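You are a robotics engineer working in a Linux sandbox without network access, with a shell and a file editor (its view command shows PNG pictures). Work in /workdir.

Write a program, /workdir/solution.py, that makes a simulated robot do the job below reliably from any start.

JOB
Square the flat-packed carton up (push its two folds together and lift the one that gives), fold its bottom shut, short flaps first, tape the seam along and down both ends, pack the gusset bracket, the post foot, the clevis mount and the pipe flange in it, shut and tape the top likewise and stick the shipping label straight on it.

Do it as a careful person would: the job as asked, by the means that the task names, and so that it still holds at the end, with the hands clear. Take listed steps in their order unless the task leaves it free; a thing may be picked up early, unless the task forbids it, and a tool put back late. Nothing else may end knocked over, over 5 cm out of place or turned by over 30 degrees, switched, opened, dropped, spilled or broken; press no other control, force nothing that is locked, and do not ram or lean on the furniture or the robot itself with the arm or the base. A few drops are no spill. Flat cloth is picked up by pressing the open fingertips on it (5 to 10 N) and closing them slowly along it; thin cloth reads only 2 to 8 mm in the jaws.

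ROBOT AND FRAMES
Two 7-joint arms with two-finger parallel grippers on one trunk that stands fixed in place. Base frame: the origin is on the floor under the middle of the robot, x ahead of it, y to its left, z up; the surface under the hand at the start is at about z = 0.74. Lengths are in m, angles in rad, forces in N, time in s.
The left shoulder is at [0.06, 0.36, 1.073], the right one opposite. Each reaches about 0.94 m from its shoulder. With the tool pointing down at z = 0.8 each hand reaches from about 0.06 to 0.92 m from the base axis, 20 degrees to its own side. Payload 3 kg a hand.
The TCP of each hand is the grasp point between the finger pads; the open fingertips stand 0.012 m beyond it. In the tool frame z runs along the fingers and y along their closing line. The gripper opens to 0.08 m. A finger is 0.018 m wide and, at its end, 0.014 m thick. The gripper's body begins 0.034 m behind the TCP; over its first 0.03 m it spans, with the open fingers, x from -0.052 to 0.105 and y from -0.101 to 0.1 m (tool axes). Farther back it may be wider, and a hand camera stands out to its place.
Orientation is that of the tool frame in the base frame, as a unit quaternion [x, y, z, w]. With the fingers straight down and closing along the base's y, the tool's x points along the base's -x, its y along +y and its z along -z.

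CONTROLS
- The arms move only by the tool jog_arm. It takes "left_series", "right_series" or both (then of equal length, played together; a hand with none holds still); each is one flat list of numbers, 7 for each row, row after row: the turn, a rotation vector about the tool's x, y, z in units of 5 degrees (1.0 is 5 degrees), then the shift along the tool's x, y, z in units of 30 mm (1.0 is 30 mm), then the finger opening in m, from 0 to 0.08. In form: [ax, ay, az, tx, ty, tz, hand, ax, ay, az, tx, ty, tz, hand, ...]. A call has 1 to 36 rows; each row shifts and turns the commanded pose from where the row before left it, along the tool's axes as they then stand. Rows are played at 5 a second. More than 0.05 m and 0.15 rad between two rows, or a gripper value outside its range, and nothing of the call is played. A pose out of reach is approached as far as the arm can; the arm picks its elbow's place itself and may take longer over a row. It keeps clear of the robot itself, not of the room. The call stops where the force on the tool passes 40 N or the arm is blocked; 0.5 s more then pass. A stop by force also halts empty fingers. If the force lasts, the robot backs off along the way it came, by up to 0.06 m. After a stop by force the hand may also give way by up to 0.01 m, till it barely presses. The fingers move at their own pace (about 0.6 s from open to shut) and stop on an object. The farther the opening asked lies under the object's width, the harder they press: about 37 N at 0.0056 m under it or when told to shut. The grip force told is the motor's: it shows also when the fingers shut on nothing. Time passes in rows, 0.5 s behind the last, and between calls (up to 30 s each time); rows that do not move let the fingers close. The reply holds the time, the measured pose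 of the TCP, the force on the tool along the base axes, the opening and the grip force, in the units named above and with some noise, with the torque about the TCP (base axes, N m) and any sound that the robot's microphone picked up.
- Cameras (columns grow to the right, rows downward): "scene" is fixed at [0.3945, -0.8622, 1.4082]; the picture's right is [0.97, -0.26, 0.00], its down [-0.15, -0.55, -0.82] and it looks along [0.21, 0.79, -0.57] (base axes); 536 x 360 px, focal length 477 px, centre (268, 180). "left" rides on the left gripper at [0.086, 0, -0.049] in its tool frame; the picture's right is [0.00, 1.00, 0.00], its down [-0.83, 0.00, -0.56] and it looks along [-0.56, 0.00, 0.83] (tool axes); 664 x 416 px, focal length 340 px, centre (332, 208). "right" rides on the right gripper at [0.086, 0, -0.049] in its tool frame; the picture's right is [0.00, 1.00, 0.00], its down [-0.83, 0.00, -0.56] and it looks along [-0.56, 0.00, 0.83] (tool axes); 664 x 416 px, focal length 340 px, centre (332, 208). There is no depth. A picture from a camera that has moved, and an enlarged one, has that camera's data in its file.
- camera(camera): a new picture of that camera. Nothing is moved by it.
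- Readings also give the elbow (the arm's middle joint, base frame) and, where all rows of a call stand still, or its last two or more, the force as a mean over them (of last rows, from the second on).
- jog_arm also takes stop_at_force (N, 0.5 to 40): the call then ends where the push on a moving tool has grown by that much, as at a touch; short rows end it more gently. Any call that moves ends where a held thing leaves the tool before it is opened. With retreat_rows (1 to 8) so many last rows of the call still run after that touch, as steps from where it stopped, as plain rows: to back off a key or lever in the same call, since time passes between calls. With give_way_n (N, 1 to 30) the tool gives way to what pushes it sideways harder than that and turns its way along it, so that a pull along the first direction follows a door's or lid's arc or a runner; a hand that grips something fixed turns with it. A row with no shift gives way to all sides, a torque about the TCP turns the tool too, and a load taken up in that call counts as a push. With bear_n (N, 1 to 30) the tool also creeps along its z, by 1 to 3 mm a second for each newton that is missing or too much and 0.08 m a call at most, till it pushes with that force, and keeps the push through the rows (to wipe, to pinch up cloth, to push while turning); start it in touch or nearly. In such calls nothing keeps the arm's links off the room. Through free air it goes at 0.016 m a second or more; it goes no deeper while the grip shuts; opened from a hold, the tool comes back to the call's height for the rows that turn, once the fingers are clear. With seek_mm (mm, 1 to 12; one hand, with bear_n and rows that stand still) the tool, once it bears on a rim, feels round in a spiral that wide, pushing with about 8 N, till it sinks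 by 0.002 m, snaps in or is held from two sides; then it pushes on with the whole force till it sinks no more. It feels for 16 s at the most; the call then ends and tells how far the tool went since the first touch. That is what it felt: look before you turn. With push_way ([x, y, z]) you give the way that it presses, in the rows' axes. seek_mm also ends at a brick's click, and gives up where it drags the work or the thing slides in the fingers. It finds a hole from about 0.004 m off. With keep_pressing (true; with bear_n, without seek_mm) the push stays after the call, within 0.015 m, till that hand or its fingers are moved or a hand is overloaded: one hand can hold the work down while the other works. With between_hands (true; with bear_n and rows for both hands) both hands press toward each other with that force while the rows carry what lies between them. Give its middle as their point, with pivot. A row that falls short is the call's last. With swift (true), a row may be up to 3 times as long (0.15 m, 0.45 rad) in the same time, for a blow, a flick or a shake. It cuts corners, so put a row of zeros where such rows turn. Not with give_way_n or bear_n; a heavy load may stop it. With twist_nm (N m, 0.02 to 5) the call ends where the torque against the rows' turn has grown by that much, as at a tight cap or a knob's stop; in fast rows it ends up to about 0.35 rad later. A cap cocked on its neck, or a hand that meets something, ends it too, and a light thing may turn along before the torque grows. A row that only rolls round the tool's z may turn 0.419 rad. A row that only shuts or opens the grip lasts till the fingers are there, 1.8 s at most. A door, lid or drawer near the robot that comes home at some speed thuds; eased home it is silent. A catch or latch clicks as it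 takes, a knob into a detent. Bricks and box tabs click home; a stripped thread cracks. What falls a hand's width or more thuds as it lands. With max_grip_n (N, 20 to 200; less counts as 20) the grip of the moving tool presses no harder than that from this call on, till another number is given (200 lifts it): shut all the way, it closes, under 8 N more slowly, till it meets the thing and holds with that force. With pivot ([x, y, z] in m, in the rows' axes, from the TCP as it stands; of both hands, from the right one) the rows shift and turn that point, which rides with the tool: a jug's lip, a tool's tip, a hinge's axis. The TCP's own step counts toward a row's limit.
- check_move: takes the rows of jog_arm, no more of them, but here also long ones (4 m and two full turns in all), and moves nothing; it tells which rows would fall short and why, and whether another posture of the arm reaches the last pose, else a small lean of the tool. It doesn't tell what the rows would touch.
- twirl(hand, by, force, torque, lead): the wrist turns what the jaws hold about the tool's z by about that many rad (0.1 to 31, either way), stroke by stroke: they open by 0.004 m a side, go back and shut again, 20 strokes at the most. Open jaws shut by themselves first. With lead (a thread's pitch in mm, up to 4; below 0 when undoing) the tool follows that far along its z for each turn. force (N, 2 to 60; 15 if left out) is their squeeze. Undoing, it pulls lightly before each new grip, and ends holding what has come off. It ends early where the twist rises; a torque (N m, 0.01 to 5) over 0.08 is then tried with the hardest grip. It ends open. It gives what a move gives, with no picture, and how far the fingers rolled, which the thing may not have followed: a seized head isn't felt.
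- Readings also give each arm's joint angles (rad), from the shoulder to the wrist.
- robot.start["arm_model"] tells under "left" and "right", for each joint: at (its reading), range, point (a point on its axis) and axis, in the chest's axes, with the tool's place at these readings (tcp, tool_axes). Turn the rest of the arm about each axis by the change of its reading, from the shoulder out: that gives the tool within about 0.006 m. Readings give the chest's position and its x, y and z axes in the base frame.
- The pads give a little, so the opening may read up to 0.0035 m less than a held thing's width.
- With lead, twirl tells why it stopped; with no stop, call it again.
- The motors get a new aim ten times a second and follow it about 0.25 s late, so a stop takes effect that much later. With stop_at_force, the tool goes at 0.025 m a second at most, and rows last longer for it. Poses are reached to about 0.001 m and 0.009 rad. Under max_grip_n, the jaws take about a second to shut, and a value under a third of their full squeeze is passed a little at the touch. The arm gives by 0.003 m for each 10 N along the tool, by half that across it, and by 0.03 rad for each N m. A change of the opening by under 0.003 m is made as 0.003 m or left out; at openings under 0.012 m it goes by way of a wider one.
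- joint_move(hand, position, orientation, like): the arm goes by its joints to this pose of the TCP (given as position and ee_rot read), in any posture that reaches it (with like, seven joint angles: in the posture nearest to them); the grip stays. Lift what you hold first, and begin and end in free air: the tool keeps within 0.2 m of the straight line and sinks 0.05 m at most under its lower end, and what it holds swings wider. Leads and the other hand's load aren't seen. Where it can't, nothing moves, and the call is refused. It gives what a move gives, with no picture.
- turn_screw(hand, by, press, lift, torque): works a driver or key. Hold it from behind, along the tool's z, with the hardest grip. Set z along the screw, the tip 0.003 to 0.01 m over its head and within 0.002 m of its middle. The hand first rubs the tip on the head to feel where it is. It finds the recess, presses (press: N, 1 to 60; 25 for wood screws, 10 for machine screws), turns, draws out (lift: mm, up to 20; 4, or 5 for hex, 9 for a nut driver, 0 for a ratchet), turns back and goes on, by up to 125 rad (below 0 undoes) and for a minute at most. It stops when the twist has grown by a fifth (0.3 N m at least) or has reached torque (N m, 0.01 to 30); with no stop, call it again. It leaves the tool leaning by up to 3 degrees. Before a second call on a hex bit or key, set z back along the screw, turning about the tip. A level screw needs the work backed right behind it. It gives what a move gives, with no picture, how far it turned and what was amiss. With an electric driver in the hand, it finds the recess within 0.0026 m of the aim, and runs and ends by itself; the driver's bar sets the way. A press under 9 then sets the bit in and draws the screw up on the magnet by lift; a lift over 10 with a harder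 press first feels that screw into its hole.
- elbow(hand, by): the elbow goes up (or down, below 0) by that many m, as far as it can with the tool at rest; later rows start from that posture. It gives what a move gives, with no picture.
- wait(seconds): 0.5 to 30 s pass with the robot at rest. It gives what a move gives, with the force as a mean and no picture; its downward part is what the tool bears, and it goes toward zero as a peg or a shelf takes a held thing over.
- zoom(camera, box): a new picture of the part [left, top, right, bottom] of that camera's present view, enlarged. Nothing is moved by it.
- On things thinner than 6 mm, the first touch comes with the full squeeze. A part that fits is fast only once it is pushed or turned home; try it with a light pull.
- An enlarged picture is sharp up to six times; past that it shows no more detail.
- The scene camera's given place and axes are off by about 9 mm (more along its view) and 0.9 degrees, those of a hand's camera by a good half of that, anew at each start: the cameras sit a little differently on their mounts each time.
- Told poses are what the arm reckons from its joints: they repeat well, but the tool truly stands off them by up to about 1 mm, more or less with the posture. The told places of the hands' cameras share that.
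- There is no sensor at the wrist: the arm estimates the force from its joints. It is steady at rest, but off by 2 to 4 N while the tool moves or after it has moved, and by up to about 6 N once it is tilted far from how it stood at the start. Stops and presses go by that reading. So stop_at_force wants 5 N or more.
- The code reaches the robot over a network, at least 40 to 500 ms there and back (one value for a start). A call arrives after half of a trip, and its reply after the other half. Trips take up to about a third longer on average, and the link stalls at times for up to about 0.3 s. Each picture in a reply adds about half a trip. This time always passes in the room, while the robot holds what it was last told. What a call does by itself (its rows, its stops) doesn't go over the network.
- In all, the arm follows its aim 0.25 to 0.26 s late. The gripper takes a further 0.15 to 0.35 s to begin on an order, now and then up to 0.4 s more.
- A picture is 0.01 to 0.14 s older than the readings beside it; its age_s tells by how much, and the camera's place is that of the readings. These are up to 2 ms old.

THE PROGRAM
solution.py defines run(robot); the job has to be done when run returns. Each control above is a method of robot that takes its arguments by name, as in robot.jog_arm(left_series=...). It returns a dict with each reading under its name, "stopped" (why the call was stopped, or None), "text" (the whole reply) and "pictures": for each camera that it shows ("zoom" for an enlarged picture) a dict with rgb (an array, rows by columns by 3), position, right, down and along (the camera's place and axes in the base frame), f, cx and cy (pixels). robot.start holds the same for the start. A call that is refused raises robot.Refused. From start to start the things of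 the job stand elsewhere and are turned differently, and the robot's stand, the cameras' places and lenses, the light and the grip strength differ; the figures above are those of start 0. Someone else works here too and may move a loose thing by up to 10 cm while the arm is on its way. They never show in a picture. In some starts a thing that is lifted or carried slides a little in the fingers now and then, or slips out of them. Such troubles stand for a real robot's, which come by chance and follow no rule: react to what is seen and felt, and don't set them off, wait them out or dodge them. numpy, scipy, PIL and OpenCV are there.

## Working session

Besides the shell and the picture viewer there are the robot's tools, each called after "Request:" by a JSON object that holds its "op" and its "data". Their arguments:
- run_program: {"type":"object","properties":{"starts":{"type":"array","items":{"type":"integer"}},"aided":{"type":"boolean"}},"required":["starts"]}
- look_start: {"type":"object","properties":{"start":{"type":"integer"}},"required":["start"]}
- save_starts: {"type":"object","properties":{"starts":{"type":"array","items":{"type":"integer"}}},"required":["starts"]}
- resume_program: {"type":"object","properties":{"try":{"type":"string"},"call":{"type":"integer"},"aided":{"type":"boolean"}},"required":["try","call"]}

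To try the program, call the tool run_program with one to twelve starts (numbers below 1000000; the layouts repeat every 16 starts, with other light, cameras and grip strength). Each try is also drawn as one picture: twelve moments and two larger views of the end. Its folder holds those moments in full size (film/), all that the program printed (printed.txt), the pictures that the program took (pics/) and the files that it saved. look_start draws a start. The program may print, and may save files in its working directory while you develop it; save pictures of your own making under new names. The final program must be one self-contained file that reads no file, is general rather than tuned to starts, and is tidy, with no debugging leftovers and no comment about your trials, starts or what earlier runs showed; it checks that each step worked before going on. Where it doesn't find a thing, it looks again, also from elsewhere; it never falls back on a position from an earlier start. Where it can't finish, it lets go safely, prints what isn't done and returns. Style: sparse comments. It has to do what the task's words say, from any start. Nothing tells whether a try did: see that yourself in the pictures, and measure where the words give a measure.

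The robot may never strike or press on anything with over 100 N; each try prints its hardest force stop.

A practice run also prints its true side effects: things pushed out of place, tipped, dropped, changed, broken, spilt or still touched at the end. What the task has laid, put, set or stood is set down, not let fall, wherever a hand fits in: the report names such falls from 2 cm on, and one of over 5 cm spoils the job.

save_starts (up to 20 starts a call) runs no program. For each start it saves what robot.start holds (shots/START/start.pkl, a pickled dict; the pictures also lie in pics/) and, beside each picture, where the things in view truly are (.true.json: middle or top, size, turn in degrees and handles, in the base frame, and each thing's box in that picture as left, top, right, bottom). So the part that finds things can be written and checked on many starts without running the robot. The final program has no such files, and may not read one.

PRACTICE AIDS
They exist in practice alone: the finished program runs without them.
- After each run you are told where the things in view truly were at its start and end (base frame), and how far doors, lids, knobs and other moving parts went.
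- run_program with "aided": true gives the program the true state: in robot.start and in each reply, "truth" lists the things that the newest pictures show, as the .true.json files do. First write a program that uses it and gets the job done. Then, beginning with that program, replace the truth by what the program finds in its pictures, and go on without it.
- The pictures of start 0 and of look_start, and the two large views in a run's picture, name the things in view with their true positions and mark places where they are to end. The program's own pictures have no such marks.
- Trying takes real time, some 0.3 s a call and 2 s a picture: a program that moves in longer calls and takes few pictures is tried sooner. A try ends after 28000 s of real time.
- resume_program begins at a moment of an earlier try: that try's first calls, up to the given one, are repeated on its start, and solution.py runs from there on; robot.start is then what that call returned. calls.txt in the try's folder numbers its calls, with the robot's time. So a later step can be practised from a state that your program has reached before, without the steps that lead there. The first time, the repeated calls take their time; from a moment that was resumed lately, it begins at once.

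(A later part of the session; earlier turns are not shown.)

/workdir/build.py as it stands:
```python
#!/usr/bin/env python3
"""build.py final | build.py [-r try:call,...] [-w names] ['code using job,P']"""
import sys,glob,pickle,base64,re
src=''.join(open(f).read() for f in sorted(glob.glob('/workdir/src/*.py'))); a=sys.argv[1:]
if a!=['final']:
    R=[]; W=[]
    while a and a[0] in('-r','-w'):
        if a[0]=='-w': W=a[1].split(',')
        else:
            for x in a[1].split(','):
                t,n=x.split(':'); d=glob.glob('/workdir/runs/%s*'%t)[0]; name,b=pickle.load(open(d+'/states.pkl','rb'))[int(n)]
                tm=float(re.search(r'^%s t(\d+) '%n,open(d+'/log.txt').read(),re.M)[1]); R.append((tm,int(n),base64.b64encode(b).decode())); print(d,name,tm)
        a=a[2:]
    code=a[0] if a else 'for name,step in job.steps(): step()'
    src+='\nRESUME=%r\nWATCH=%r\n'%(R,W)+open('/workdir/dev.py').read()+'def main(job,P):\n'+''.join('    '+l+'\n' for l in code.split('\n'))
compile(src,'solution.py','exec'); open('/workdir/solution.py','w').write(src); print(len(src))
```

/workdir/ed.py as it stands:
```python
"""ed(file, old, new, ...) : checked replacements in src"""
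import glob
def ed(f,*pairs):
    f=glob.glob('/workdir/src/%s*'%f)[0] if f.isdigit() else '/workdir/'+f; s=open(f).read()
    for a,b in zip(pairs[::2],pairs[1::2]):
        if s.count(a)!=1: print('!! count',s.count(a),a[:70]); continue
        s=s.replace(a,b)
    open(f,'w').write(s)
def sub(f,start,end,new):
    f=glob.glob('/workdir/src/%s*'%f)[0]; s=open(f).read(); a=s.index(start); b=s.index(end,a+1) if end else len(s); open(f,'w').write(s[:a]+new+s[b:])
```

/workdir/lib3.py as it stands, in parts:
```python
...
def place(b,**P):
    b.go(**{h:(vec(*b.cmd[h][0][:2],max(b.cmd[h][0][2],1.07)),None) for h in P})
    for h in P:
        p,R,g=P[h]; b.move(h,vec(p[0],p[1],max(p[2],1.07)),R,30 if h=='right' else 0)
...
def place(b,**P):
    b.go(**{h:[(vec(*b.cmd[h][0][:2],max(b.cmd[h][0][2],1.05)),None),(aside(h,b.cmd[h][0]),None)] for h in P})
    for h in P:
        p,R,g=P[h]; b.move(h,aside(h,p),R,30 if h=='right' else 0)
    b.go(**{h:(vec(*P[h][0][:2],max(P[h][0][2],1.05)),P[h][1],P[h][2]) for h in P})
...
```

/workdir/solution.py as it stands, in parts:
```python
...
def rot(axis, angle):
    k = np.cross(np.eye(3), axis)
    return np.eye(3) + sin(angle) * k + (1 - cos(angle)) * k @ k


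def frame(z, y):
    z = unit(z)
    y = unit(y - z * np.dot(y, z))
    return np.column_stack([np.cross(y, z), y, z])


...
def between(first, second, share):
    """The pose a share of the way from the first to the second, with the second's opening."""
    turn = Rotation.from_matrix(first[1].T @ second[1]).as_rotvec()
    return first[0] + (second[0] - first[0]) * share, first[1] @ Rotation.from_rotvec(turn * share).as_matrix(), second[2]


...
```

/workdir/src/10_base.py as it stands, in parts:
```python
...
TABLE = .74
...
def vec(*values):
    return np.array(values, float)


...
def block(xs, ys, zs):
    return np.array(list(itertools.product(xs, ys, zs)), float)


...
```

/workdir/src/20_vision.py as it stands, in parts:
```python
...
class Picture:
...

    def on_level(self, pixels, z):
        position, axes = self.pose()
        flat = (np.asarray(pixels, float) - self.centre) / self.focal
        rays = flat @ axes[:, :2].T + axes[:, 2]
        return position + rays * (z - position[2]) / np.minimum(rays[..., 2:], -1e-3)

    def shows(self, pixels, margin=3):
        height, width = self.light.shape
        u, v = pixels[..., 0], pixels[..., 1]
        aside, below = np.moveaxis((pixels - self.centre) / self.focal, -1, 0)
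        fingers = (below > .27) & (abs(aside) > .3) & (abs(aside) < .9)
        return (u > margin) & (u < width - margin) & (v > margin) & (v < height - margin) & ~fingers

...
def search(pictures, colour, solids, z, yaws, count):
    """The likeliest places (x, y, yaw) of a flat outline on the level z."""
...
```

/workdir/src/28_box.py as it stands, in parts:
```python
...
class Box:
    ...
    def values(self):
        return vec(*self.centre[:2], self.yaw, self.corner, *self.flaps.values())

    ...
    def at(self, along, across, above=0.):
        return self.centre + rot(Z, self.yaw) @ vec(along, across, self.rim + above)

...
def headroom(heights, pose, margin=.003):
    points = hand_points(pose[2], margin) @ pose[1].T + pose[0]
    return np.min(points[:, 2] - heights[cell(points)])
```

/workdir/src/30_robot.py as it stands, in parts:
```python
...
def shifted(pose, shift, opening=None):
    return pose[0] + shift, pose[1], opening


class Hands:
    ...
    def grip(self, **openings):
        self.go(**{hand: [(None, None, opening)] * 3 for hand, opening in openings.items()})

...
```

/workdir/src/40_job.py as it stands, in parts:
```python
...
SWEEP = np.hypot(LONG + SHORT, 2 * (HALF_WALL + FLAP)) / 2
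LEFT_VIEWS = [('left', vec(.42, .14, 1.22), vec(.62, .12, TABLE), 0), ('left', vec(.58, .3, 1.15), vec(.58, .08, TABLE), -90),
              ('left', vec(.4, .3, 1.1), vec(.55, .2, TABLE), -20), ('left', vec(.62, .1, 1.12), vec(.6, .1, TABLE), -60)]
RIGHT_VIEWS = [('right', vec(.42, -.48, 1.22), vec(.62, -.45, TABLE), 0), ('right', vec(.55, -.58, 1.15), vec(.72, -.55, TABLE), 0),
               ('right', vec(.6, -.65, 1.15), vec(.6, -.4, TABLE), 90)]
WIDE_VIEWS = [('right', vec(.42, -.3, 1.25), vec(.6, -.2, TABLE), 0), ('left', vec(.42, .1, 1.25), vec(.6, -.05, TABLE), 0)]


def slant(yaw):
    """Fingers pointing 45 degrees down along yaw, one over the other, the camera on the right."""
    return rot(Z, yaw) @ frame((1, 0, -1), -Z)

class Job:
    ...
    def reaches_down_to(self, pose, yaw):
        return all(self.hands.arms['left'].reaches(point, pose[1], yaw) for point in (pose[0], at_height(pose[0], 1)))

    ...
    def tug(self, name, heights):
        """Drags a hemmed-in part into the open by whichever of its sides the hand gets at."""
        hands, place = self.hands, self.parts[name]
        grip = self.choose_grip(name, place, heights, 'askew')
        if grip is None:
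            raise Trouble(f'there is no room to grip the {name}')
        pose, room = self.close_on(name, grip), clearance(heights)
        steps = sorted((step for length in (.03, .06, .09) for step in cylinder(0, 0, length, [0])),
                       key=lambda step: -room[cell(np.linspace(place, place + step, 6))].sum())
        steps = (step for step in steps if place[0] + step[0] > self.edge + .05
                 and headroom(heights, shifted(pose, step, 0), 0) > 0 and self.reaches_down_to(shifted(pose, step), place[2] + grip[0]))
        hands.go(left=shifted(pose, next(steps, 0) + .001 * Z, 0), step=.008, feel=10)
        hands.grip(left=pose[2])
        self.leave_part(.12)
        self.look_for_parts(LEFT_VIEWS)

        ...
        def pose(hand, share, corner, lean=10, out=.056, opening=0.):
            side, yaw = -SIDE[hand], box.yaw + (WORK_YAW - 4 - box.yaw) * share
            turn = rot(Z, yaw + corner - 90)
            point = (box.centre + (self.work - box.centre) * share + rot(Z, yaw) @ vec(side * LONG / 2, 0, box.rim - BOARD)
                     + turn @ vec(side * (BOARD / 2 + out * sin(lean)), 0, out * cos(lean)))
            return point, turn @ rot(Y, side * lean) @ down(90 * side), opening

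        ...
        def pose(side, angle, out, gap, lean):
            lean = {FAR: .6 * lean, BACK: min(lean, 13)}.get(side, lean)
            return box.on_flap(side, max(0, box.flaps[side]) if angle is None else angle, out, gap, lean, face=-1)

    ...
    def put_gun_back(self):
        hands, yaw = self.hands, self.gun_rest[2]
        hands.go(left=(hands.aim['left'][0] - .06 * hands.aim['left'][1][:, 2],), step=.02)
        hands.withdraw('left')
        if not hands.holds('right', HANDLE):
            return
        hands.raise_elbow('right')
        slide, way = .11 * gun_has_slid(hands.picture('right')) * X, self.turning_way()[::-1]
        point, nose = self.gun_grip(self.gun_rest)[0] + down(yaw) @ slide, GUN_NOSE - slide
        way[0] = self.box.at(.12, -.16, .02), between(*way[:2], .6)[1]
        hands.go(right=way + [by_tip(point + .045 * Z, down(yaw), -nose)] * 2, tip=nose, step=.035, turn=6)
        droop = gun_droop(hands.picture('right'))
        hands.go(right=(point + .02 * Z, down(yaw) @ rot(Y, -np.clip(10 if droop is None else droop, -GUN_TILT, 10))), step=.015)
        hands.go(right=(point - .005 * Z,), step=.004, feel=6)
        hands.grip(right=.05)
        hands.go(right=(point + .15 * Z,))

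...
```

```bash
cd /workdir; python3 - <<'E'
exec(open('ed.py').read())
ed('40','''self.box.at(.12, -.16, .02), between(*way[:2], .6)[1]''','''self.box.at(.12, -.16, .02), rot(Z, self.box.yaw) @ rot(Y, -45) @ frame(Y, X)''')
E
SKIP='take_label|fold_long|lay_label|close_on|set_down|unfold|stand_up' python3 mock.py 2 7 11 14 12 0 2>&1 | cut -c1-260; awk 'length>125{print FILENAME":"FNR": "length}' src/*.py | wc -l;  awk 'length>130{print FILENAME":"FNR": "$0}' src/*.py; ./build.py final; python3 -m pyflakes solution.py 2>&1 | head; python3 - <<'E'
import re,ast
s=open('/workdir/solution.py').read(); t=ast.parse(s)
names=[n.name for n in ast.walk(t) if isinstance(n,(ast.FunctionDef,ast.ClassDef))]+[x.id for n in t.body if isinstance(n,ast.Assign) for tt in n.targets for x in ast.walk(tt) if isinstance(x,ast.Name)]
print([n for n in set(names) if len(re.findall(r'\b%s\b'%n,s))<2])
E
sed -n 1,74p src/28_box.py
```

```text
2 t1007 
7 t988 
11 t983 take_gun0 r-crate 1, put_gun_back0 r-crate -1, take_gun2 r-crate 1, run_tape2 r-poster 14, run_tape2 r-j4 7, put_gun_back2 r-crate -1
14 t986 run_tape0 r-poster 3, run_tape2 r-poster -9, run_tape2 r-j4 6
12 t959 draw r-j1 5
0 t993 quarter_turn1 l-feeder -7
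21
src/28_box.py:122:     return np.vstack([block((-.022 - margin, 0, .022 + margin), across, [-.036]), block(both * (.033 + margin), across, (-.052, -.1)),
src/30_robot.py:141:             if not hitch or not re.search('blocked|out of reach', hitch[0]) or 'outside' in hitch[0] or behind > .035 or hitches > 5:
src/40_job.py:10: RIGHT_VIEWS = [('right', vec(.42, -.48, 1.22), vec(.62, -.45, TABLE), 0), ('right', vec(.55, -.58, 1.15), vec(.72, -.55, TABLE), 0),
src/40_job.py:77:         lying, found = fit(lying_carton, lying, (.02, .02, 5), pictures, Picture.card, (14, 10, 6, 4, 3, 3), [*hands.cameras.values()])
src/40_job.py:206:                  and headroom(heights, shifted(pose, step, 0), 0) > 0 and self.reaches_down_to(shifted(pose, step), place[2] + grip[0]))
src/40_job.py:474:             return [pose(angle, .066 - max(0, angle + 20) * .00022) for angle in np.linspace(min(box.flaps[side], 10) - 5, end, 15)]
src/40_job.py:660:         far, near = np.interp(grip, (20, 28), (-48, -28)), np.interp(grip, (20, 28), (80, 66))    # a weak grip needs a short lever
src/40_job.py:825:         floor = np.array([[box.at(along, across, -.085) for along in np.linspace(-.1, .1, 60)] for across in np.linspace(-.07, .07, 42)])
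94069
python3.13: No module named pyflakes
['on_level', 'run']


# ---------------------------------------------------------------- the standing carton and the room round it

PAD = vec(0, 0, .003)
FINGERTIP = vec(0, 0, .012)


class Box:
    """The opened carton. It stands bottom up (0), on its end (1) or upright (2), by the quarter turns made."""

    def __init__(self, turns, x, y, yaw, corner=90., *flaps):
        self.turns, self.centre, self.yaw, self.corner = turns, vec(x, y, 0), yaw, corner
        self.flaps = dict(zip(SIDES, np.clip(flaps or STRAIGHT, -85, 95)))
        self.middle = TABLE + (FLAP + HALF_WALL, LONG / 2 + BOARD, HALF_WALL + BOARD / 2)[turns]
        self.rim = self.middle + HALF_WALL + .0008

    def values(self):
        return vec(*self.centre[:2], self.yaw, self.corner, *self.flaps.values())

    def having(self, angle, *sides):
        box = Box(self.turns, *self.values())
        box.flaps.update(dict.fromkeys(sides, angle))
        return box

    def solids(self):
        axes = rot(Z, self.yaw) @ rot(Y, -90 * (self.turns == 1))
        solids = carton_solids(self.corner, self.flaps.values(), SHUT if self.turns else STRAIGHT)
        return [solid @ axes.T + at_height(self.centre, self.middle) for solid in solids]

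    def at(self, along, across, above=0.):
        return self.centre + rot(Z, self.yaw) @ vec(along, across, self.rim + above)

    def on_flap(self, side, angle, out, gap=0., lean=20, opening=.06, along=0., face=1):
        """Both fingertips against a flap at this angle, `out` from its hinge, on its outer face (1) or inner (-1)."""
        turn = rot(Z, self.yaw + side + 180)
        half, lower = (LONG / 2, BOARD) if side in (NEAR, FAR) else (SHORT / 2, 0)
        point = vec(-half - BOARD / 2, along, self.rim - lower) + rot(Y, angle) @ vec(-face * (.012 + gap), 0, out)
        return by_tip(self.centre + turn @ point, turn @ rot(Y, -lean) @ down(), PAD, opening)


def clamp(point, yaw, roll, gap):
    """Two fingertips of the right hand and one of the left at the carton's long walls, either side of the point."""
    turn, level = rot(Z, yaw), rot(Y, 70) @ down()
    across = turn @ Y * (SHORT / 2 + BOARD + gap)
    return {'right': by_tip(point - across, turn @ rot(Y, roll) @ rot(Z, -90) @ level, vec(.009, 0, .012), .06),
            'left': by_tip(point + across, turn @ rot(Z, 102) @ level, vec(.009, -.012, .012), 0)}


def card_middle(pictures, z):
    """The middle of the largest patch that every picture shows as card on the level z."""
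    card = from_above(pictures, Picture.card, z)
    card = (card.min(axis=0).filled(0) > .5) & (card.count(axis=0) > 1)
    patches = cv2.connectedComponents(card.astype('u1'))[1]
    largest = patches == np.bincount(patches.ravel(), minlength=2)[1:].argmax() + 1
    return MAP[largest].mean(axis=0) if largest.any() else vec(0, 0)


def find_lying(pictures, expected):
    def fitted(start):
        guess = rough_fit(lying_carton, start, (.08, .08, 25, 35), pictures, Picture.card)
        return fit(lying_carton, guess, (.02, .02, 5, 10), pictures, Picture.card)

    results = [fitted(expected)]
    if results[0][1] < .6:
        shift = card_middle(pictures, TABLE + .01) - flat_middle(expected)[:2]
        results.append(fitted(expected + (*shift, 0, 0)))
    return best_of(results, .6)


def find_box(pictures, expected):
    """The expected states are tried where they are expected and then where the card shows."""
    def fitted(turns, start):
        def shape(*values):
```

```bash
cd /workdir; python3 - <<'E'
exec(open('ed.py').read())
sub('20','    def on_level(self','    def shows(self','')
ed('28','''    return np.vstack([block((-.022 - margin, 0, .022 + margin), across, [-.036]), block(both * (.033 + margin), across, (-.052, -.1)),
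''','''    return np.vstack([block((-.022 - margin, 0, .022 + margin), across, [-.036]),
                      block(both * (.033 + margin), across, (-.052, -.1)),
''')
ed('30','''            if not hitch or not re.search('blocked|out of reach', hitch[0]) or 'outside' in hitch[0] or behind > .035 or hitches > 5:
''','''            lagging = hitch and re.search('blocked|out of reach', hitch[0]) and 'outside' not in hitch[0]
            if not lagging or behind > .035 or hitches > 5:
''')
ed('40','''LEFT_VIEWS = [('left', vec(.42, .14, 1.22), vec(.62, .12, TABLE), 0), ('left', vec(.58, .3, 1.15), vec(.58, .08, TABLE), -90),
              ('left', vec(.4, .3, 1.1), vec(.55, .2, TABLE), -20), ('left', vec(.62, .1, 1.12), vec(.6, .1, TABLE), -60)]
RIGHT_VIEWS = [('right', vec(.42, -.48, 1.22), vec(.62, -.45, TABLE), 0), ('right', vec(.55, -.58, 1.15), vec(.72, -.55, TABLE), 0),
               ('right', vec(.6, -.65, 1.15), vec(.6, -.4, TABLE), 90)]
WIDE_VIEWS = [('right', vec(.42, -.3, 1.25), vec(.6, -.2, TABLE), 0), ('left', vec(.42, .1, 1.25), vec(.6, -.05, TABLE), 0)]
''','''LEFT_VIEWS = [('left', vec(.42, .14, 1.22), vec(.62, .12, TABLE), 0),
              ('left', vec(.58, .3, 1.15), vec(.58, .08, TABLE), -90),
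              ('left', vec(.4, .3, 1.1), vec(.55, .2, TABLE), -20),
              ('left', vec(.62, .1, 1.12), vec(.6, .1, TABLE), -60)]
RIGHT_VIEWS = [('right', vec(.42, -.48, 1.22), vec(.62, -.45, TABLE), 0),
               ('right', vec(.55, -.58, 1.15), vec(.72, -.55, TABLE), 0),
               ('right', vec(.6, -.65, 1.15), vec(.6, -.4, TABLE), 90)]
WIDE_VIEWS = [('right', vec(.42, -.3, 1.25), vec(.6, -.2, TABLE), 0),
              ('left', vec(.42, .1, 1.25), vec(.6, -.05, TABLE), 0)]
''','''Picture.card, (14, 10, 6, 4, 3, 3), [*hands.cameras.values()])''','''Picture.card, (14, 10, 6, 4, 3, 3),
                           cameras=[*hands.cameras.values()])''',
'''        steps = (step for step in steps if place[0] + step[0] > self.edge + .05
                 and headroom(heights, shifted(pose, step, 0), 0) > 0 and self.reaches_down_to(shifted(pose, step), place[2] + grip[0]))
''','''        steps = (step for step in steps
                 if place[0] + step[0] > self.edge + .05 and headroom(heights, shifted(pose, step, 0), 0) > 0
                 and self.reaches_down_to(shifted(pose, step), place[2] + grip[0]))
''','''            return [pose(angle, .066 - max(0, angle + 20) * .00022) for angle in np.linspace(min(box.flaps[side], 10) - 5, end, 15)]
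''','''            angles = np.linspace(min(box.flaps[side], 10) - 5, end, 15)
            return [pose(angle, .066 - max(0, angle + 20) * .00022) for angle in angles]
''','''        far, near = np.interp(grip, (20, 28), (-48, -28)), np.interp(grip, (20, 28), (80, 66))    # a weak grip needs a short lever
''','''        # A weak grip needs a short lever at the walls.
        far, near = np.interp(grip, (20, 28), (-48, -28)), np.interp(grip, (20, 28), (80, 66))
''','''        floor = np.array([[box.at(along, across, -.085) for along in np.linspace(-.1, .1, 60)] for across in np.linspace(-.07, .07, 42)])
''','''        floor = np.array([[box.at(along, across, -.085) for along in np.linspace(-.1, .1, 60)]
                          for across in np.linspace(-.07, .07, 42)])
''')
E
./build.py -w drag_box,turn_gun_over,restore_gun; grep -n "on_level" *.py | grep -v solution | head -3; cp -r src tmp/src_2200
```

```text
101570
```

Request:
{"op": "run_program", "data": {"starts": [160,161,162,163,164,165,166,167,172,173,174,175]}}

```text
start 160: the program ran to its end; ended at 1089 s after 551 calls; force stops 0; side effects: none; picture: runs/088_start160/film.png
truly, at the start (base frame, m): flat-packed carton middle [0.654, -0.143, 0.742], turned -102.0 degrees; gusset bracket middle [0.476, -0.092, 0.759], turned 95.0 degrees; flat-packed carton inside top [0.611, -0.134, 0.818], turned -102.0 degrees; post foot middle [0.454, 0.173, 0.759], turned -78.0 degrees; clevis mount middle [0.464, 0.054, 0.759], turned 125.0 degrees; pipe flange middle [0.566, 0.156, 0.758], turned 127.0 degrees; shipping label middle [0.7, 0.06, 0.815], turned -90.0 degrees; flat-packed carton back bottom flap middle [0.536, -0.271, 0.751], turned to 0.0 degrees (shut 90.0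, open 0.0); flat-packed carton back wall middle [0.623, -0.29, 0.751], turned to 178.0 degrees (shut 90.0, open 0.0); flat-packed carton right bottom flap middle [0.534, -0.302, 0.744], turned to -0.0 degrees (shut 90.0, open 0.0); flat-packed carton right wall middle [0.617, -0.319, 0.744], turned to 2.0 degrees (shut 90.0, open 0.0); flat-packed carton front bottom flap middle [0.567, -0.125, 0.742], turned to 0.0 degrees (shut 90.0, open 0.0); flat-packed carton left bottom flap middle [0.577, -0.096, 0.748], turned to 0.0 degrees (shut 90.0, open 0.0); flat-packed carton back top flap middle [0.71, -0.308, 0.751], turned to 0.0 degrees (shut 90.0, open 0.0); flat-packed carton left wall middle [0.66, -0.114, 0.748], turned to 2.0 degrees (shut 90.0, open 0.0); flat-packed carton right top flap middle [0.7, -0.337, 0.744], turned to -0.0 degrees (shut 90.0, open 0.0)
truly, at the end (base frame, m): flat-packed carton middle [0.528, -0.252, 0.792], turned 151.0 degrees; shipping label middle [0.583, -0.154, 0.845], turned -120.0 degrees; red tape gun middle [0.613, -0.573, 0.769], turned 4.0 degrees; flat-packed carton right top flap middle [0.503, -0.148, 0.839], turned to 89.9 degrees (shut 90.0, open 0.0); flat-packed carton back top flap middle [0.578, -0.148, 0.843], turned to 90.2 degrees (shut 90.0, open 0.0); small crate middle [0.68, -0.815, 0.777], turned -2.0 degrees; flat-packed carton right wall middle [0.469, -0.131, 0.792], turned to 87.4 degrees (shut 90.0, open 0.0); flat-packed carton back wall middle [0.597, -0.114, 0.792], turned to 92.6 degrees (shut 90.0, open 0.0); flat-packed carton front top flap middle [0.546, -0.218, 0.843], turned to 90.2 degrees (shut 90.0, open 0.0); flat-packed carton left top flap middle [0.622, -0.218, 0.839], turned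 to 89.9 degrees (shut 90.0, open 0.0); label feeder middle [0.726, 0.06, 0.777], turned -90.0 degrees; flat-packed carton left wall middle [0.656, -0.235, 0.792], turned to 87.4 degrees (shut 90.0, open 0.0)
truly, parts that move: flat-packed carton back bottom flap turns from 90 (shut) to 0 (open) degrees: 0 at the start, -105.7 to 90.1 on the way, 90 at the end; flat-packed carton back wall turns from 90 (shut) to 0 (open) degrees: 178 at the start, 45 to 178 on the way, 92.6 at the end; flat-packed carton right bottom flap turns from 90 (shut) to 0 (open) degrees: -0 at the start, -9.8 to 121.5 on the way, 89.7 at the end; flat-packed carton right wall turns from 90 (shut) to 0 (open) degrees: 2 at the start, 2 to 135 on the way, 87.4 at the end; flat-packed carton front bottom flap turns from 90 (shut) to 0 (open) degrees: 0 at the start, -108.7 to 90.1 on the way, 90 at the end; flat-packed carton left bottom flap turns from 90 (shut) to 0 (open) degrees: 0 at the start, -9.9 to 119.1 on the way, 89.7 at the end; flat-packed carton back top flap turns from 90 (shut) to 0 (open) degrees: 0 at the start, -136.1 to 90.3 on the way, 90.2 at the end; flat-packed carton left wall turns from 90 (shut) to 0 (open) degrees: 2 at the start, 2 to 135 on the way, 87.4 at the end
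Trying again: what was held has left the fingers

start 161: the program ran to its end; ended at 1163 s after 559 calls; force stops 0; side effects: none; picture: runs/088_start161/film.png
truly, at the start (base frame, m): flat-packed carton middle [0.672, -0.034, 0.742], turned -107.0 degrees; gusset bracket middle [0.438, 0.126, 0.759], turned -109.0 degrees; flat-packed carton inside top [0.63, -0.021, 0.818], turned -107.0 degrees; post foot middle [0.491, 0.257, 0.759], turned -90.0 degrees; clevis mount middle [0.549, 0.155, 0.759], turned -163.0 degrees; pipe flange middle [0.582, 0.275, 0.758], turned -107.0 degrees; shipping label middle [0.684, 0.221, 0.815], turned -109.0 degrees; small crate middle [0.66, 0.43, 0.777], turned 1.0 degrees; flat-packed carton back bottom flap middle [0.544, -0.152, 0.751], turned to 0.0 degrees (shut 90.0, open 0.0); flat-packed carton back wall middle [0.629, -0.177, 0.751], turned to 178.0 degrees (shut 90.0, open 0.0); flat-packed carton right bottom flap middle [0.539, -0.182, 0.744], turned to -0.0 degrees (shut 90.0, open 0.0); flat-packed carton right wall middle [0.62, -0.206, 0.744], turned to 2.0 degrees (shut 90.0, open 0.0); flat-packed carton front bottom flap middle [0.587, -0.008, 0.742], turned to 0.0 degrees (shut 90.0, open 0.0); flat-packed carton left bottom flap middle [0.6, 0.019, 0.748], turned to 0.0 degrees (shut 90.0, open 0.0); flat-packed carton back top flap middle [0.714, -0.203, 0.751], turned to 0.0 degrees (shut 90.0, open 0.0); flat-packed carton left wall middle [0.681, -0.005, 0.748], turned to 2.0 degrees (shut 90.0, open 0.0)
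truly, at the end (base frame, m): flat-packed carton middle [0.532, -0.225, 0.792], turned 150.0 degrees; shipping label middle [0.585, -0.125, 0.845], turned -120.0 degrees; red tape gun middle [0.639, -0.462, 0.769], turned 10.0 degrees; flat-packed carton front top flap middle [0.55, -0.192, 0.843], turned to 90.2 degrees (shut 90.0, open 0.0); flat-packed carton left top flap middle [0.626, -0.192, 0.839], turned to 89.9 degrees (shut 90.0, open 0.0); flat-packed carton right top flap middle [0.508, -0.121, 0.839], turned to 89.9 degrees (shut 90.0, open 0.0); flat-packed carton back top flap middle [0.583, -0.122, 0.843], turned to 90.2 degrees (shut 90.0, open 0.0); flat-packed carton left wall middle [0.66, -0.209, 0.792], turned to 87.4 degrees (shut 90.0, open 0.0); flat-packed carton right wall middle [0.474, -0.104, 0.792], turned to 87.4 degrees (shut 90.0, open 0.0); small crate middle [0.68, -0.715, 0.777], turned -2.0 degrees; flat-packed carton back wall middle [0.602, -0.088, 0.792], turned to 92.6 degrees (shut 90.0, open 0.0); label feeder middle [0.708, 0.213, 0.777], turned -109.0 degrees
truly, parts that move: flat-packed carton back bottom flap turns from 90 (shut) to 0 (open) degrees: 0 at the start, -105.6 to 90.3 on the way, 90 at the end; flat-packed carton back wall turns from 90 (shut) to 0 (open) degrees: 178 at the start, 45 to 178 on the way, 92.6 at the end; flat-packed carton right bottom flap turns from 90 (shut) to 0 (open) degrees: -0 at the start, -9.7 to 121.6 on the way, 89.7 at the end; flat-packed carton right wall turns from 90 (shut) to 0 (open) degrees: 2 at the start, 2 to 135 on the way, 87.4 at the end; flat-packed carton front bottom flap turns from 90 (shut) to 0 (open) degrees: 0 at the start, -108.1 to 90.3 on the way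, 90 at the end; flat-packed carton left bottom flap turns from 90 (shut) to 0 (open) degrees: 0 at the start, -9.9 to 119 on the way, 89.7 at the end; flat-packed carton back top flap turns from 90 (shut) to 0 (open) degrees: 0 at the start, -133.2 to 90.3 on the way, 90.2 at the end; flat-packed carton left wall turns from 90 (shut) to 0 (open) degrees: 2 at the start, 2 to 135 on the way, 87.4 at the end
Trying again: the post foot is not where it was
Interrupted: what was held has left the fingers
Trying again: the long flaps are not held shut

start 162: the program ran to its end; ended at 1057 s after 549 calls; force stops 0; side effects: none; picture: runs/088_start162/film.png
truly, at the start (base frame, m): flat-packed carton middle [0.728, -0.143, 0.742], turned -98.0 degrees; gusset bracket middle [0.659, 0.039, 0.759], turned -94.0 degrees; flat-packed carton inside top [0.683, -0.137, 0.818], turned -98.0 degrees; post foot middle [0.636, 0.136, 0.759], turned -84.0 degrees; clevis mount middle [0.77, 0.068, 0.759], turned 177.0 degrees; pipe flange middle [0.744, 0.152, 0.758], turned -90.0 degrees; shipping label middle [0.881, 0.11, 0.815], turned -74.0 degrees; flat-packed carton back bottom flap middle [0.618, -0.279, 0.751], turned to 0.0 degrees (shut 90.0, open 0.0); flat-packed carton back wall middle [0.706, -0.292, 0.751], turned to 178.0 degrees (shut 90.0, open 0.0); flat-packed carton front bottom flap middle [0.64, -0.13, 0.742], turned to 0.0 degrees (shut 90.0, open 0.0); flat-packed carton left bottom flap middle [0.648, -0.101, 0.748], turned to 0.0 degrees (shut 90.0, open 0.0); flat-packed carton back top flap middle [0.794, -0.305, 0.751], turned to 0.0 degrees (shut 90.0, open 0.0); flat-packed carton left wall middle [0.732,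 -0.114, 0.748], turned to 2.0 degrees (shut 90.0, open 0.0); small crate middle [0.81, 0.38, 0.777], turned 1.0 degrees; flat-packed carton front top flap middle [0.816, -0.156, 0.742], turned to 0.0 degrees (shut 90.0, open 0.0); flat-packed carton left top flap middle [0.816, -0.126, 0.748], turned to 0.0 degrees (shut 90.0, open 0.0)
truly, at the end (base frame, m): flat-packed carton middle [0.595, -0.213, 0.792], turned 152.0 degrees; shipping label middle [0.644, -0.112, 0.845], turned -119.0 degrees; red tape gun middle [0.813, -0.531, 0.769], turned -5.0 degrees; flat-packed carton right top flap middle [0.569, -0.11, 0.839], turned to 89.8 degrees (shut 90.0, open 0.0); flat-packed carton back top flap middle [0.645, -0.108, 0.843], turned to 90.2 degrees (shut 90.0, open 0.0); small crate middle [0.83, -0.765, 0.777], turned -2.0 degrees; flat-packed carton right wall middle [0.535, -0.093, 0.792], turned to 87.4 degrees (shut 90.0, open 0.0); flat-packed carton back wall middle [0.663, -0.075, 0.792], turned to 92.6 degrees (shut 90.0, open 0.0); flat-packed carton front top flap middle [0.613, -0.179, 0.843], turned to 90.2 degrees (shut 90.0, open 0.0); flat-packed carton left top flap middle [0.689, -0.178, 0.839], turned to 89.8 degrees (shut 90.0, open 0.0); flat-packed carton left wall middle [0.723, -0.194, 0.792], turned to 87.4 degrees (shut 90.0, open 0.0)
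truly, parts that move: flat-packed carton back bottom flap turns from 90 (shut) to 0 (open) degrees: 0 at the start, -105.3 to 90.3 on the way, 90 at the end; flat-packed carton back wall turns from 90 (shut) to 0 (open) degrees: 178 at the start, 45 to 178 on the way, 92.6 at the end; flat-packed carton front bottom flap turns from 90 (shut) to 0 (open) degrees: 0 at the start, -109.2 to 90.3 on the way, 90 at the end; flat-packed carton left bottom flap turns from 90 (shut) to 0 (open) degrees: 0 at the start, -9.5 to 118.5 on the way, 89.7 at the end; flat-packed carton back top flap turns from 90 (shut) to 0 (open) degrees: 0 at the start, -140.4 to 90.3 on the way, 90.2 at the end; flat-packed carton left wall turns from 90 (shut) to 0 (open) degrees: 2 at the start, 2 to 135 on the way, 87.4 at the end; flat-packed carton front top flap turns from 90 (shut) to 0 (open) degrees: 0 at the start, -129 to 90.3 on the way, 90.2 at the end; flat-packed carton left top flap turns from 90 (shut) to 0 (open) degrees: 0 at the start, -135.5 to 121 on the way, 89.8 at the end

start 163: the program ran to its end; ended at 1045 s after 580 calls; force stops 0; side effects: none; picture: runs/088_start163/film.png
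truly, at the start (base frame, m): flat-packed carton middle [0.69, -0.175, 0.742], turned -90.0 degrees; gusset bracket middle [0.562, -0.014, 0.759], turned 142.0 degrees; flat-packed carton inside top [0.645, -0.175, 0.818], turned -90.0 degrees; post foot middle [0.532, 0.078, 0.759], turned -94.0 degrees; clevis mount middle [0.701, 0.037, 0.759], turned 71.0 degrees; pipe flange middle [0.702, 0.151, 0.758], turned 138.0 degrees; shipping label middle [0.8, 0.06, 0.815], turned -90.0 degrees; flat-packed carton left bottom flap middle [0.605, -0.145, 0.748], turned to 0.0 degrees (shut 90.0, open 0.0); flat-packed carton front bottom flap middle [0.601, -0.175, 0.742], turned to 0.0 degrees (shut 90.0, open 0.0); flat-packed carton back bottom flap middle [0.601, -0.325, 0.751], turned to 0.0 degrees (shut 90.0, open 0.0); small crate middle [0.76, 0.33, 0.777], turned 1.0 degrees; flat-packed carton left wall middle [0.69, -0.145, 0.748], turned to 2.0 degrees (shut 90.0, open 0.0); flat-packed carton back wall middle [0.69, -0.325, 0.751], turned to 178.0 degrees (shut 90.0, open 0.0); flat-packed carton right wall middle [0.69, -0.355, 0.744], turned to 2.0 degrees (shut 90.0, open 0.0); label feeder middle [0.826, 0.06, 0.777], turned -90.0 degrees; flat-packed carton left top flap middle [0.775, -0.145, 0.748], turned to 0.0 degrees (shut 90.0, open 0.0)
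truly, at the end (base frame, m): flat-packed carton middle [0.555, -0.247, 0.792], turned 150.0 degrees; shipping label middle [0.608, -0.148, 0.845], turned -120.0 degrees; red tape gun middle [0.714, -0.573, 0.769], turned 5.0 degrees; flat-packed carton right top flap middle [0.531, -0.143, 0.839], turned to 89.8 degrees (shut 90.0, open 0.0); flat-packed carton back top flap middle [0.606, -0.143, 0.843], turned to 90.1 degrees (shut 90.0, open 0.0); flat-packed carton right wall middle [0.497, -0.125, 0.792], turned to 87.4 degrees (shut 90.0, open 0.0); small crate middle [0.78, -0.815, 0.777], turned -2.0 degrees; flat-packed carton back wall middle [0.625, -0.11, 0.792], turned to 92.6 degrees (shut 90.0, open 0.0); flat-packed carton front top flap middle [0.574, -0.213, 0.843], turned to 90.1 degrees (shut 90.0, open 0.0); flat-packed carton left top flap middle [0.649, -0.214, 0.839], turned to 89.8 degrees (shut 90.0, open 0.0); flat-packed carton left wall middle [0.683, -0.231, 0.792], turned to 87.4 degrees (shut 90.0, open 0.0)
truly, parts that move: flat-packed carton left bottom flap turns from 90 (shut) to 0 (open) degrees: 0 at the start, -9.8 to 119.8 on the way, 89.7 at the end; flat-packed carton front bottom flap turns from 90 (shut) to 0 (open) degrees: 0 at the start, -108.5 to 90.2 on the way, 90 at the end; flat-packed carton back bottom flap turns from 90 (shut) to 0 (open) degrees: 0 at the start, -106 to 90.3 on the way, 90 at the end; flat-packed carton left wall turns from 90 (shut) to 0 (open) degrees: 2 at the start, 2 to 135 on the way, 87.4 at the end; flat-packed carton back wall turns from 90 (shut) to 0 (open) degrees: 178 at the start, 45 to 178 on the way, 92.6 at the end; flat-packed carton right wall turns from 90 (shut) to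 0 (open) degrees: 2 at the start, 2 to 135 on the way, 87.4 at the end; flat-packed carton left top flap turns from 90 (shut) to 0 (open) degrees: 0 at the start, -141.7 to 121.3 on the way, 89.8 at the end; flat-packed carton front top flap turns from 90 (shut) to 0 (open) degrees: 0 at the start, -133.4 to 90.3 on the way, 90.1 at the end
Trying again: the clevis mount is not gripped

start 164: the program ran to its end; ended at 1078 s after 575 calls; force stops 0; side effects: none; picture: runs/088_start164/film.png
truly, at the start (base frame, m): flat-packed carton middle [0.64, -0.175, 0.742], turned -90.0 degrees; gusset bracket middle [0.53, 0.03, 0.759], turned -82.0 degrees; flat-packed carton inside top [0.595, -0.175, 0.818], turned -90.0 degrees; post foot middle [0.493, 0.117, 0.759], turned 104.0 degrees; clevis mount middle [0.632, -0.028, 0.759], turned 145.0 degrees; pipe flange middle [0.615, 0.126, 0.758], turned -143.0 degrees; shipping label middle [0.75, 0.06, 0.815], turned -90.0 degrees; flat-packed carton back bottom flap middle [0.551, -0.325, 0.751], turned to 0.0 degrees (shut 90.0, open 0.0); flat-packed carton back wall middle [0.64, -0.325, 0.751], turned to 178.0 degrees (shut 90.0, open 0.0); flat-packed carton right bottom flap middle [0.555, -0.355, 0.744], turned to -0.0 degrees (shut 90.0, open 0.0); flat-packed carton right wall middle [0.64, -0.355, 0.744], turned to 2.0 degrees (shut 90.0, open 0.0); flat-packed carton back top flap middle [0.729, -0.325, 0.751], turned to 0.0 degrees (shut 90.0, open 0.0); flat-packed carton right top flap middle [0.725, -0.355, 0.744], turned to -0.0 degrees (shut 90.0, open 0.0); flat-packed carton front bottom flap middle [0.551, -0.175, 0.742], turned to 0.0 degrees (shut 90.0, open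 0.0); flat-packed carton left bottom flap middle [0.555, -0.145, 0.748], turned to 0.0 degrees (shut 90.0, open 0.0); flat-packed carton left wall middle [0.64, -0.145, 0.748], turned to 2.0 degrees (shut 90.0, open 0.0)
truly, at the end (base frame, m): flat-packed carton middle [0.546, -0.247, 0.792], turned 150.0 degrees; shipping label middle [0.593, -0.145, 0.845], turned -120.0 degrees; red tape gun middle [0.665, -0.573, 0.769], turned 4.0 degrees; flat-packed carton right top flap middle [0.523, -0.143, 0.839], turned to 89.9 degrees (shut 90.0, open 0.0); flat-packed carton back top flap middle [0.598, -0.144, 0.843], turned to 90.2 degrees (shut 90.0, open 0.0); flat-packed carton right wall middle [0.489, -0.125, 0.792], turned to 87.4 degrees (shut 90.0, open 0.0); small crate middle [0.73, -0.815, 0.777], turned -2.0 degrees; flat-packed carton back wall middle [0.617, -0.111, 0.792], turned to 92.6 degrees (shut 90.0, open 0.0); flat-packed carton front top flap middle [0.565, -0.214, 0.843], turned to 90.2 degrees (shut 90.0, open 0.0); flat-packed carton left top flap middle [0.64, -0.214, 0.839], turned to 89.9 degrees (shut 90.0, open 0.0); flat-packed carton left wall middle [0.674, -0.232, 0.792], turned to 87.4 degrees (shut 90.0, open 0.0); label feeder middle [0.776, 0.06, 0.777], turned -90.0 degrees
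truly, parts that move: flat-packed carton back bottom flap turns from 90 (shut) to 0 (open) degrees: 0 at the start, -105.4 to 90.3 on the way, 90 at the end; flat-packed carton back wall turns from 90 (shut) to 0 (open) degrees: 178 at the start, 45 to 178 on the way, 92.6 at the end; flat-packed carton right bottom flap turns from 90 (shut) to 0 (open) degrees: -0 at the start, -9.6 to 120.6 on the way, 89.7 at the end; flat-packed carton right wall turns from 90 (shut) to 0 (open) degrees: 2 at the start, 2 to 135 on the way, 87.4 at the end; flat-packed carton back top flap turns from 90 (shut) to 0 (open) degrees: 0 at the start, -134.4 to 90.3 on the way, 90.2 at the end; flat-packed carton right top flap turns from 90 (shut) to 0 (open) degrees: -0 at the start, -131.1 to 119.7 on the way, 89.9 at the end; flat-packed carton front bottom flap turns from 90 (shut) to 0 (open) degrees: 0 at the start, -108.3 to 90.3 on the way, 90 at the end; flat-packed carton left bottom flap turns from 90 (shut) to 0 (open) degrees: 0 at the start, -9.5 to 118.9 on the way, 89.7 at the end
Trying again: the clevis mount is not where it was
Trying again: the seam is not taped all along

start 165: the program ran to its end; ended at 1132 s after 570 calls; force stops 0; side effects: none; picture: runs/088_start165/film.png
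truly, at the start (base frame, m): flat-packed carton middle [0.608, -0.164, 0.742], turned -91.0 degrees; gusset bracket middle [0.487, 0.012, 0.759], turned 154.0 degrees; flat-packed carton inside top [0.563, -0.164, 0.818], turned -91.0 degrees; post foot middle [0.556, 0.195, 0.759], turned -58.0 degrees; clevis mount middle [0.679, 0.214, 0.759], turned -8.0 degrees; pipe flange middle [0.575, 0.102, 0.758], turned -161.0 degrees; shipping label middle [0.7, 0.11, 0.815], turned -90.0 degrees; flat-packed carton back wall middle [0.606, -0.314, 0.751], turned to 178.0 degrees (shut 90.0, open 0.0); flat-packed carton back bottom flap middle [0.517, -0.313, 0.751], turned to 0.0 degrees (shut 90.0, open 0.0); flat-packed carton right wall middle [0.606, -0.345, 0.744], turned to 2.0 degrees (shut 90.0, open 0.0); flat-packed carton right bottom flap middle [0.521, -0.344, 0.744], turned to -0.0 degrees (shut 90.0, open 0.0); flat-packed carton back top flap middle [0.695, -0.315, 0.751], turned to 0.0 degrees (shut 90.0, open 0.0); flat-packed carton right top flap middle [0.691, -0.345, 0.744], turned to -0.0 degrees (shut 90.0, open 0.0); flat-packed carton front bottom flap middle [0.519, -0.164, 0.742], turned to 0.0 degrees (shut 90.0, open 0.0); flat-packed carton left wall middle [0.608, -0.134, 0.748], turned to 2.0 degrees (shut 90.0, open 0.0); flat-packed carton left bottom flap middle [0.523, -0.133, 0.748], turned to 0.0 degrees (shut 90.0, open 0.0)
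truly, at the end (base frame, m): flat-packed carton middle [0.532, -0.246, 0.792], turned 151.0 degrees; shipping label middle [0.58, -0.143, 0.845], turned -120.0 degrees; red tape gun middle [0.615, -0.523, 0.769], turned 5.0 degrees; flat-packed carton right top flap middle [0.507, -0.142, 0.839], turned to 89.8 degrees (shut 90.0, open 0.0); flat-packed carton back top flap middle [0.582, -0.141, 0.843], turned to 90.1 degrees (shut 90.0, open 0.0); flat-packed carton front top flap middle [0.551, -0.212, 0.843], turned to 90.1 degrees (shut 90.0, open 0.0); flat-packed carton left top flap middle [0.626, -0.211, 0.839], turned to 89.8 degrees (shut 90.0, open 0.0); flat-packed carton right wall middle [0.473, -0.125, 0.792], turned to 87.4 degrees (shut 90.0, open 0.0); small crate middle [0.68, -0.765, 0.777], turned -2.0 degrees; flat-packed carton back wall middle [0.601, -0.108, 0.792], turned to 92.6 degrees (shut 90.0, open 0.0); flat-packed carton left wall middle [0.66, -0.228, 0.792], turned to 87.4 degrees (shut 90.0, open 0.0); label feeder middle [0.724, 0.108, 0.777], turned -89.0 degrees
truly, parts that move: flat-packed carton back wall turns from 90 (shut) to 0 (open) degrees: 178 at the start, 45 to 178 on the way, 92.6 at the end; flat-packed carton back bottom flap turns from 90 (shut) to 0 (open) degrees: 0 at the start, -106.8 to 90.3 on the way, 90 at the end; flat-packed carton right wall turns from 90 (shut) to 0 (open) degrees: 2 at the start, 2 to 135 on the way, 87.4 at the end; flat-packed carton right bottom flap turns from 90 (shut) to 0 (open) degrees: -0 at the start, -9.9 to 119.7 on the way, 89.7 at the end; flat-packed carton back top flap turns from 90 (shut) to 0 (open) degrees: 0 at the start, -134.6 to 90.3 on the way, 90.1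 at the end; flat-packed carton right top flap turns from 90 (shut) to 0 (open) degrees: -0 at the start, -133.3 to 120.1 on the way, 89.8 at the end; flat-packed carton front bottom flap turns from 90 (shut) to 0 (open) degrees: 0 at the start, -106.7 to 90.3 on the way, 90 at the end; flat-packed carton left wall turns from 90 (shut) to 0 (open) degrees: 2 at the start, 2 to 135 on the way, 87.4 at the end
Trying again: the clevis mount is not gripped
Trying again: the clevis mount is not gripped

start 166: the program ran to its end; ended at 904 s after 501 calls; force stops 0; side effects: none; picture: runs/088_start166/film.png
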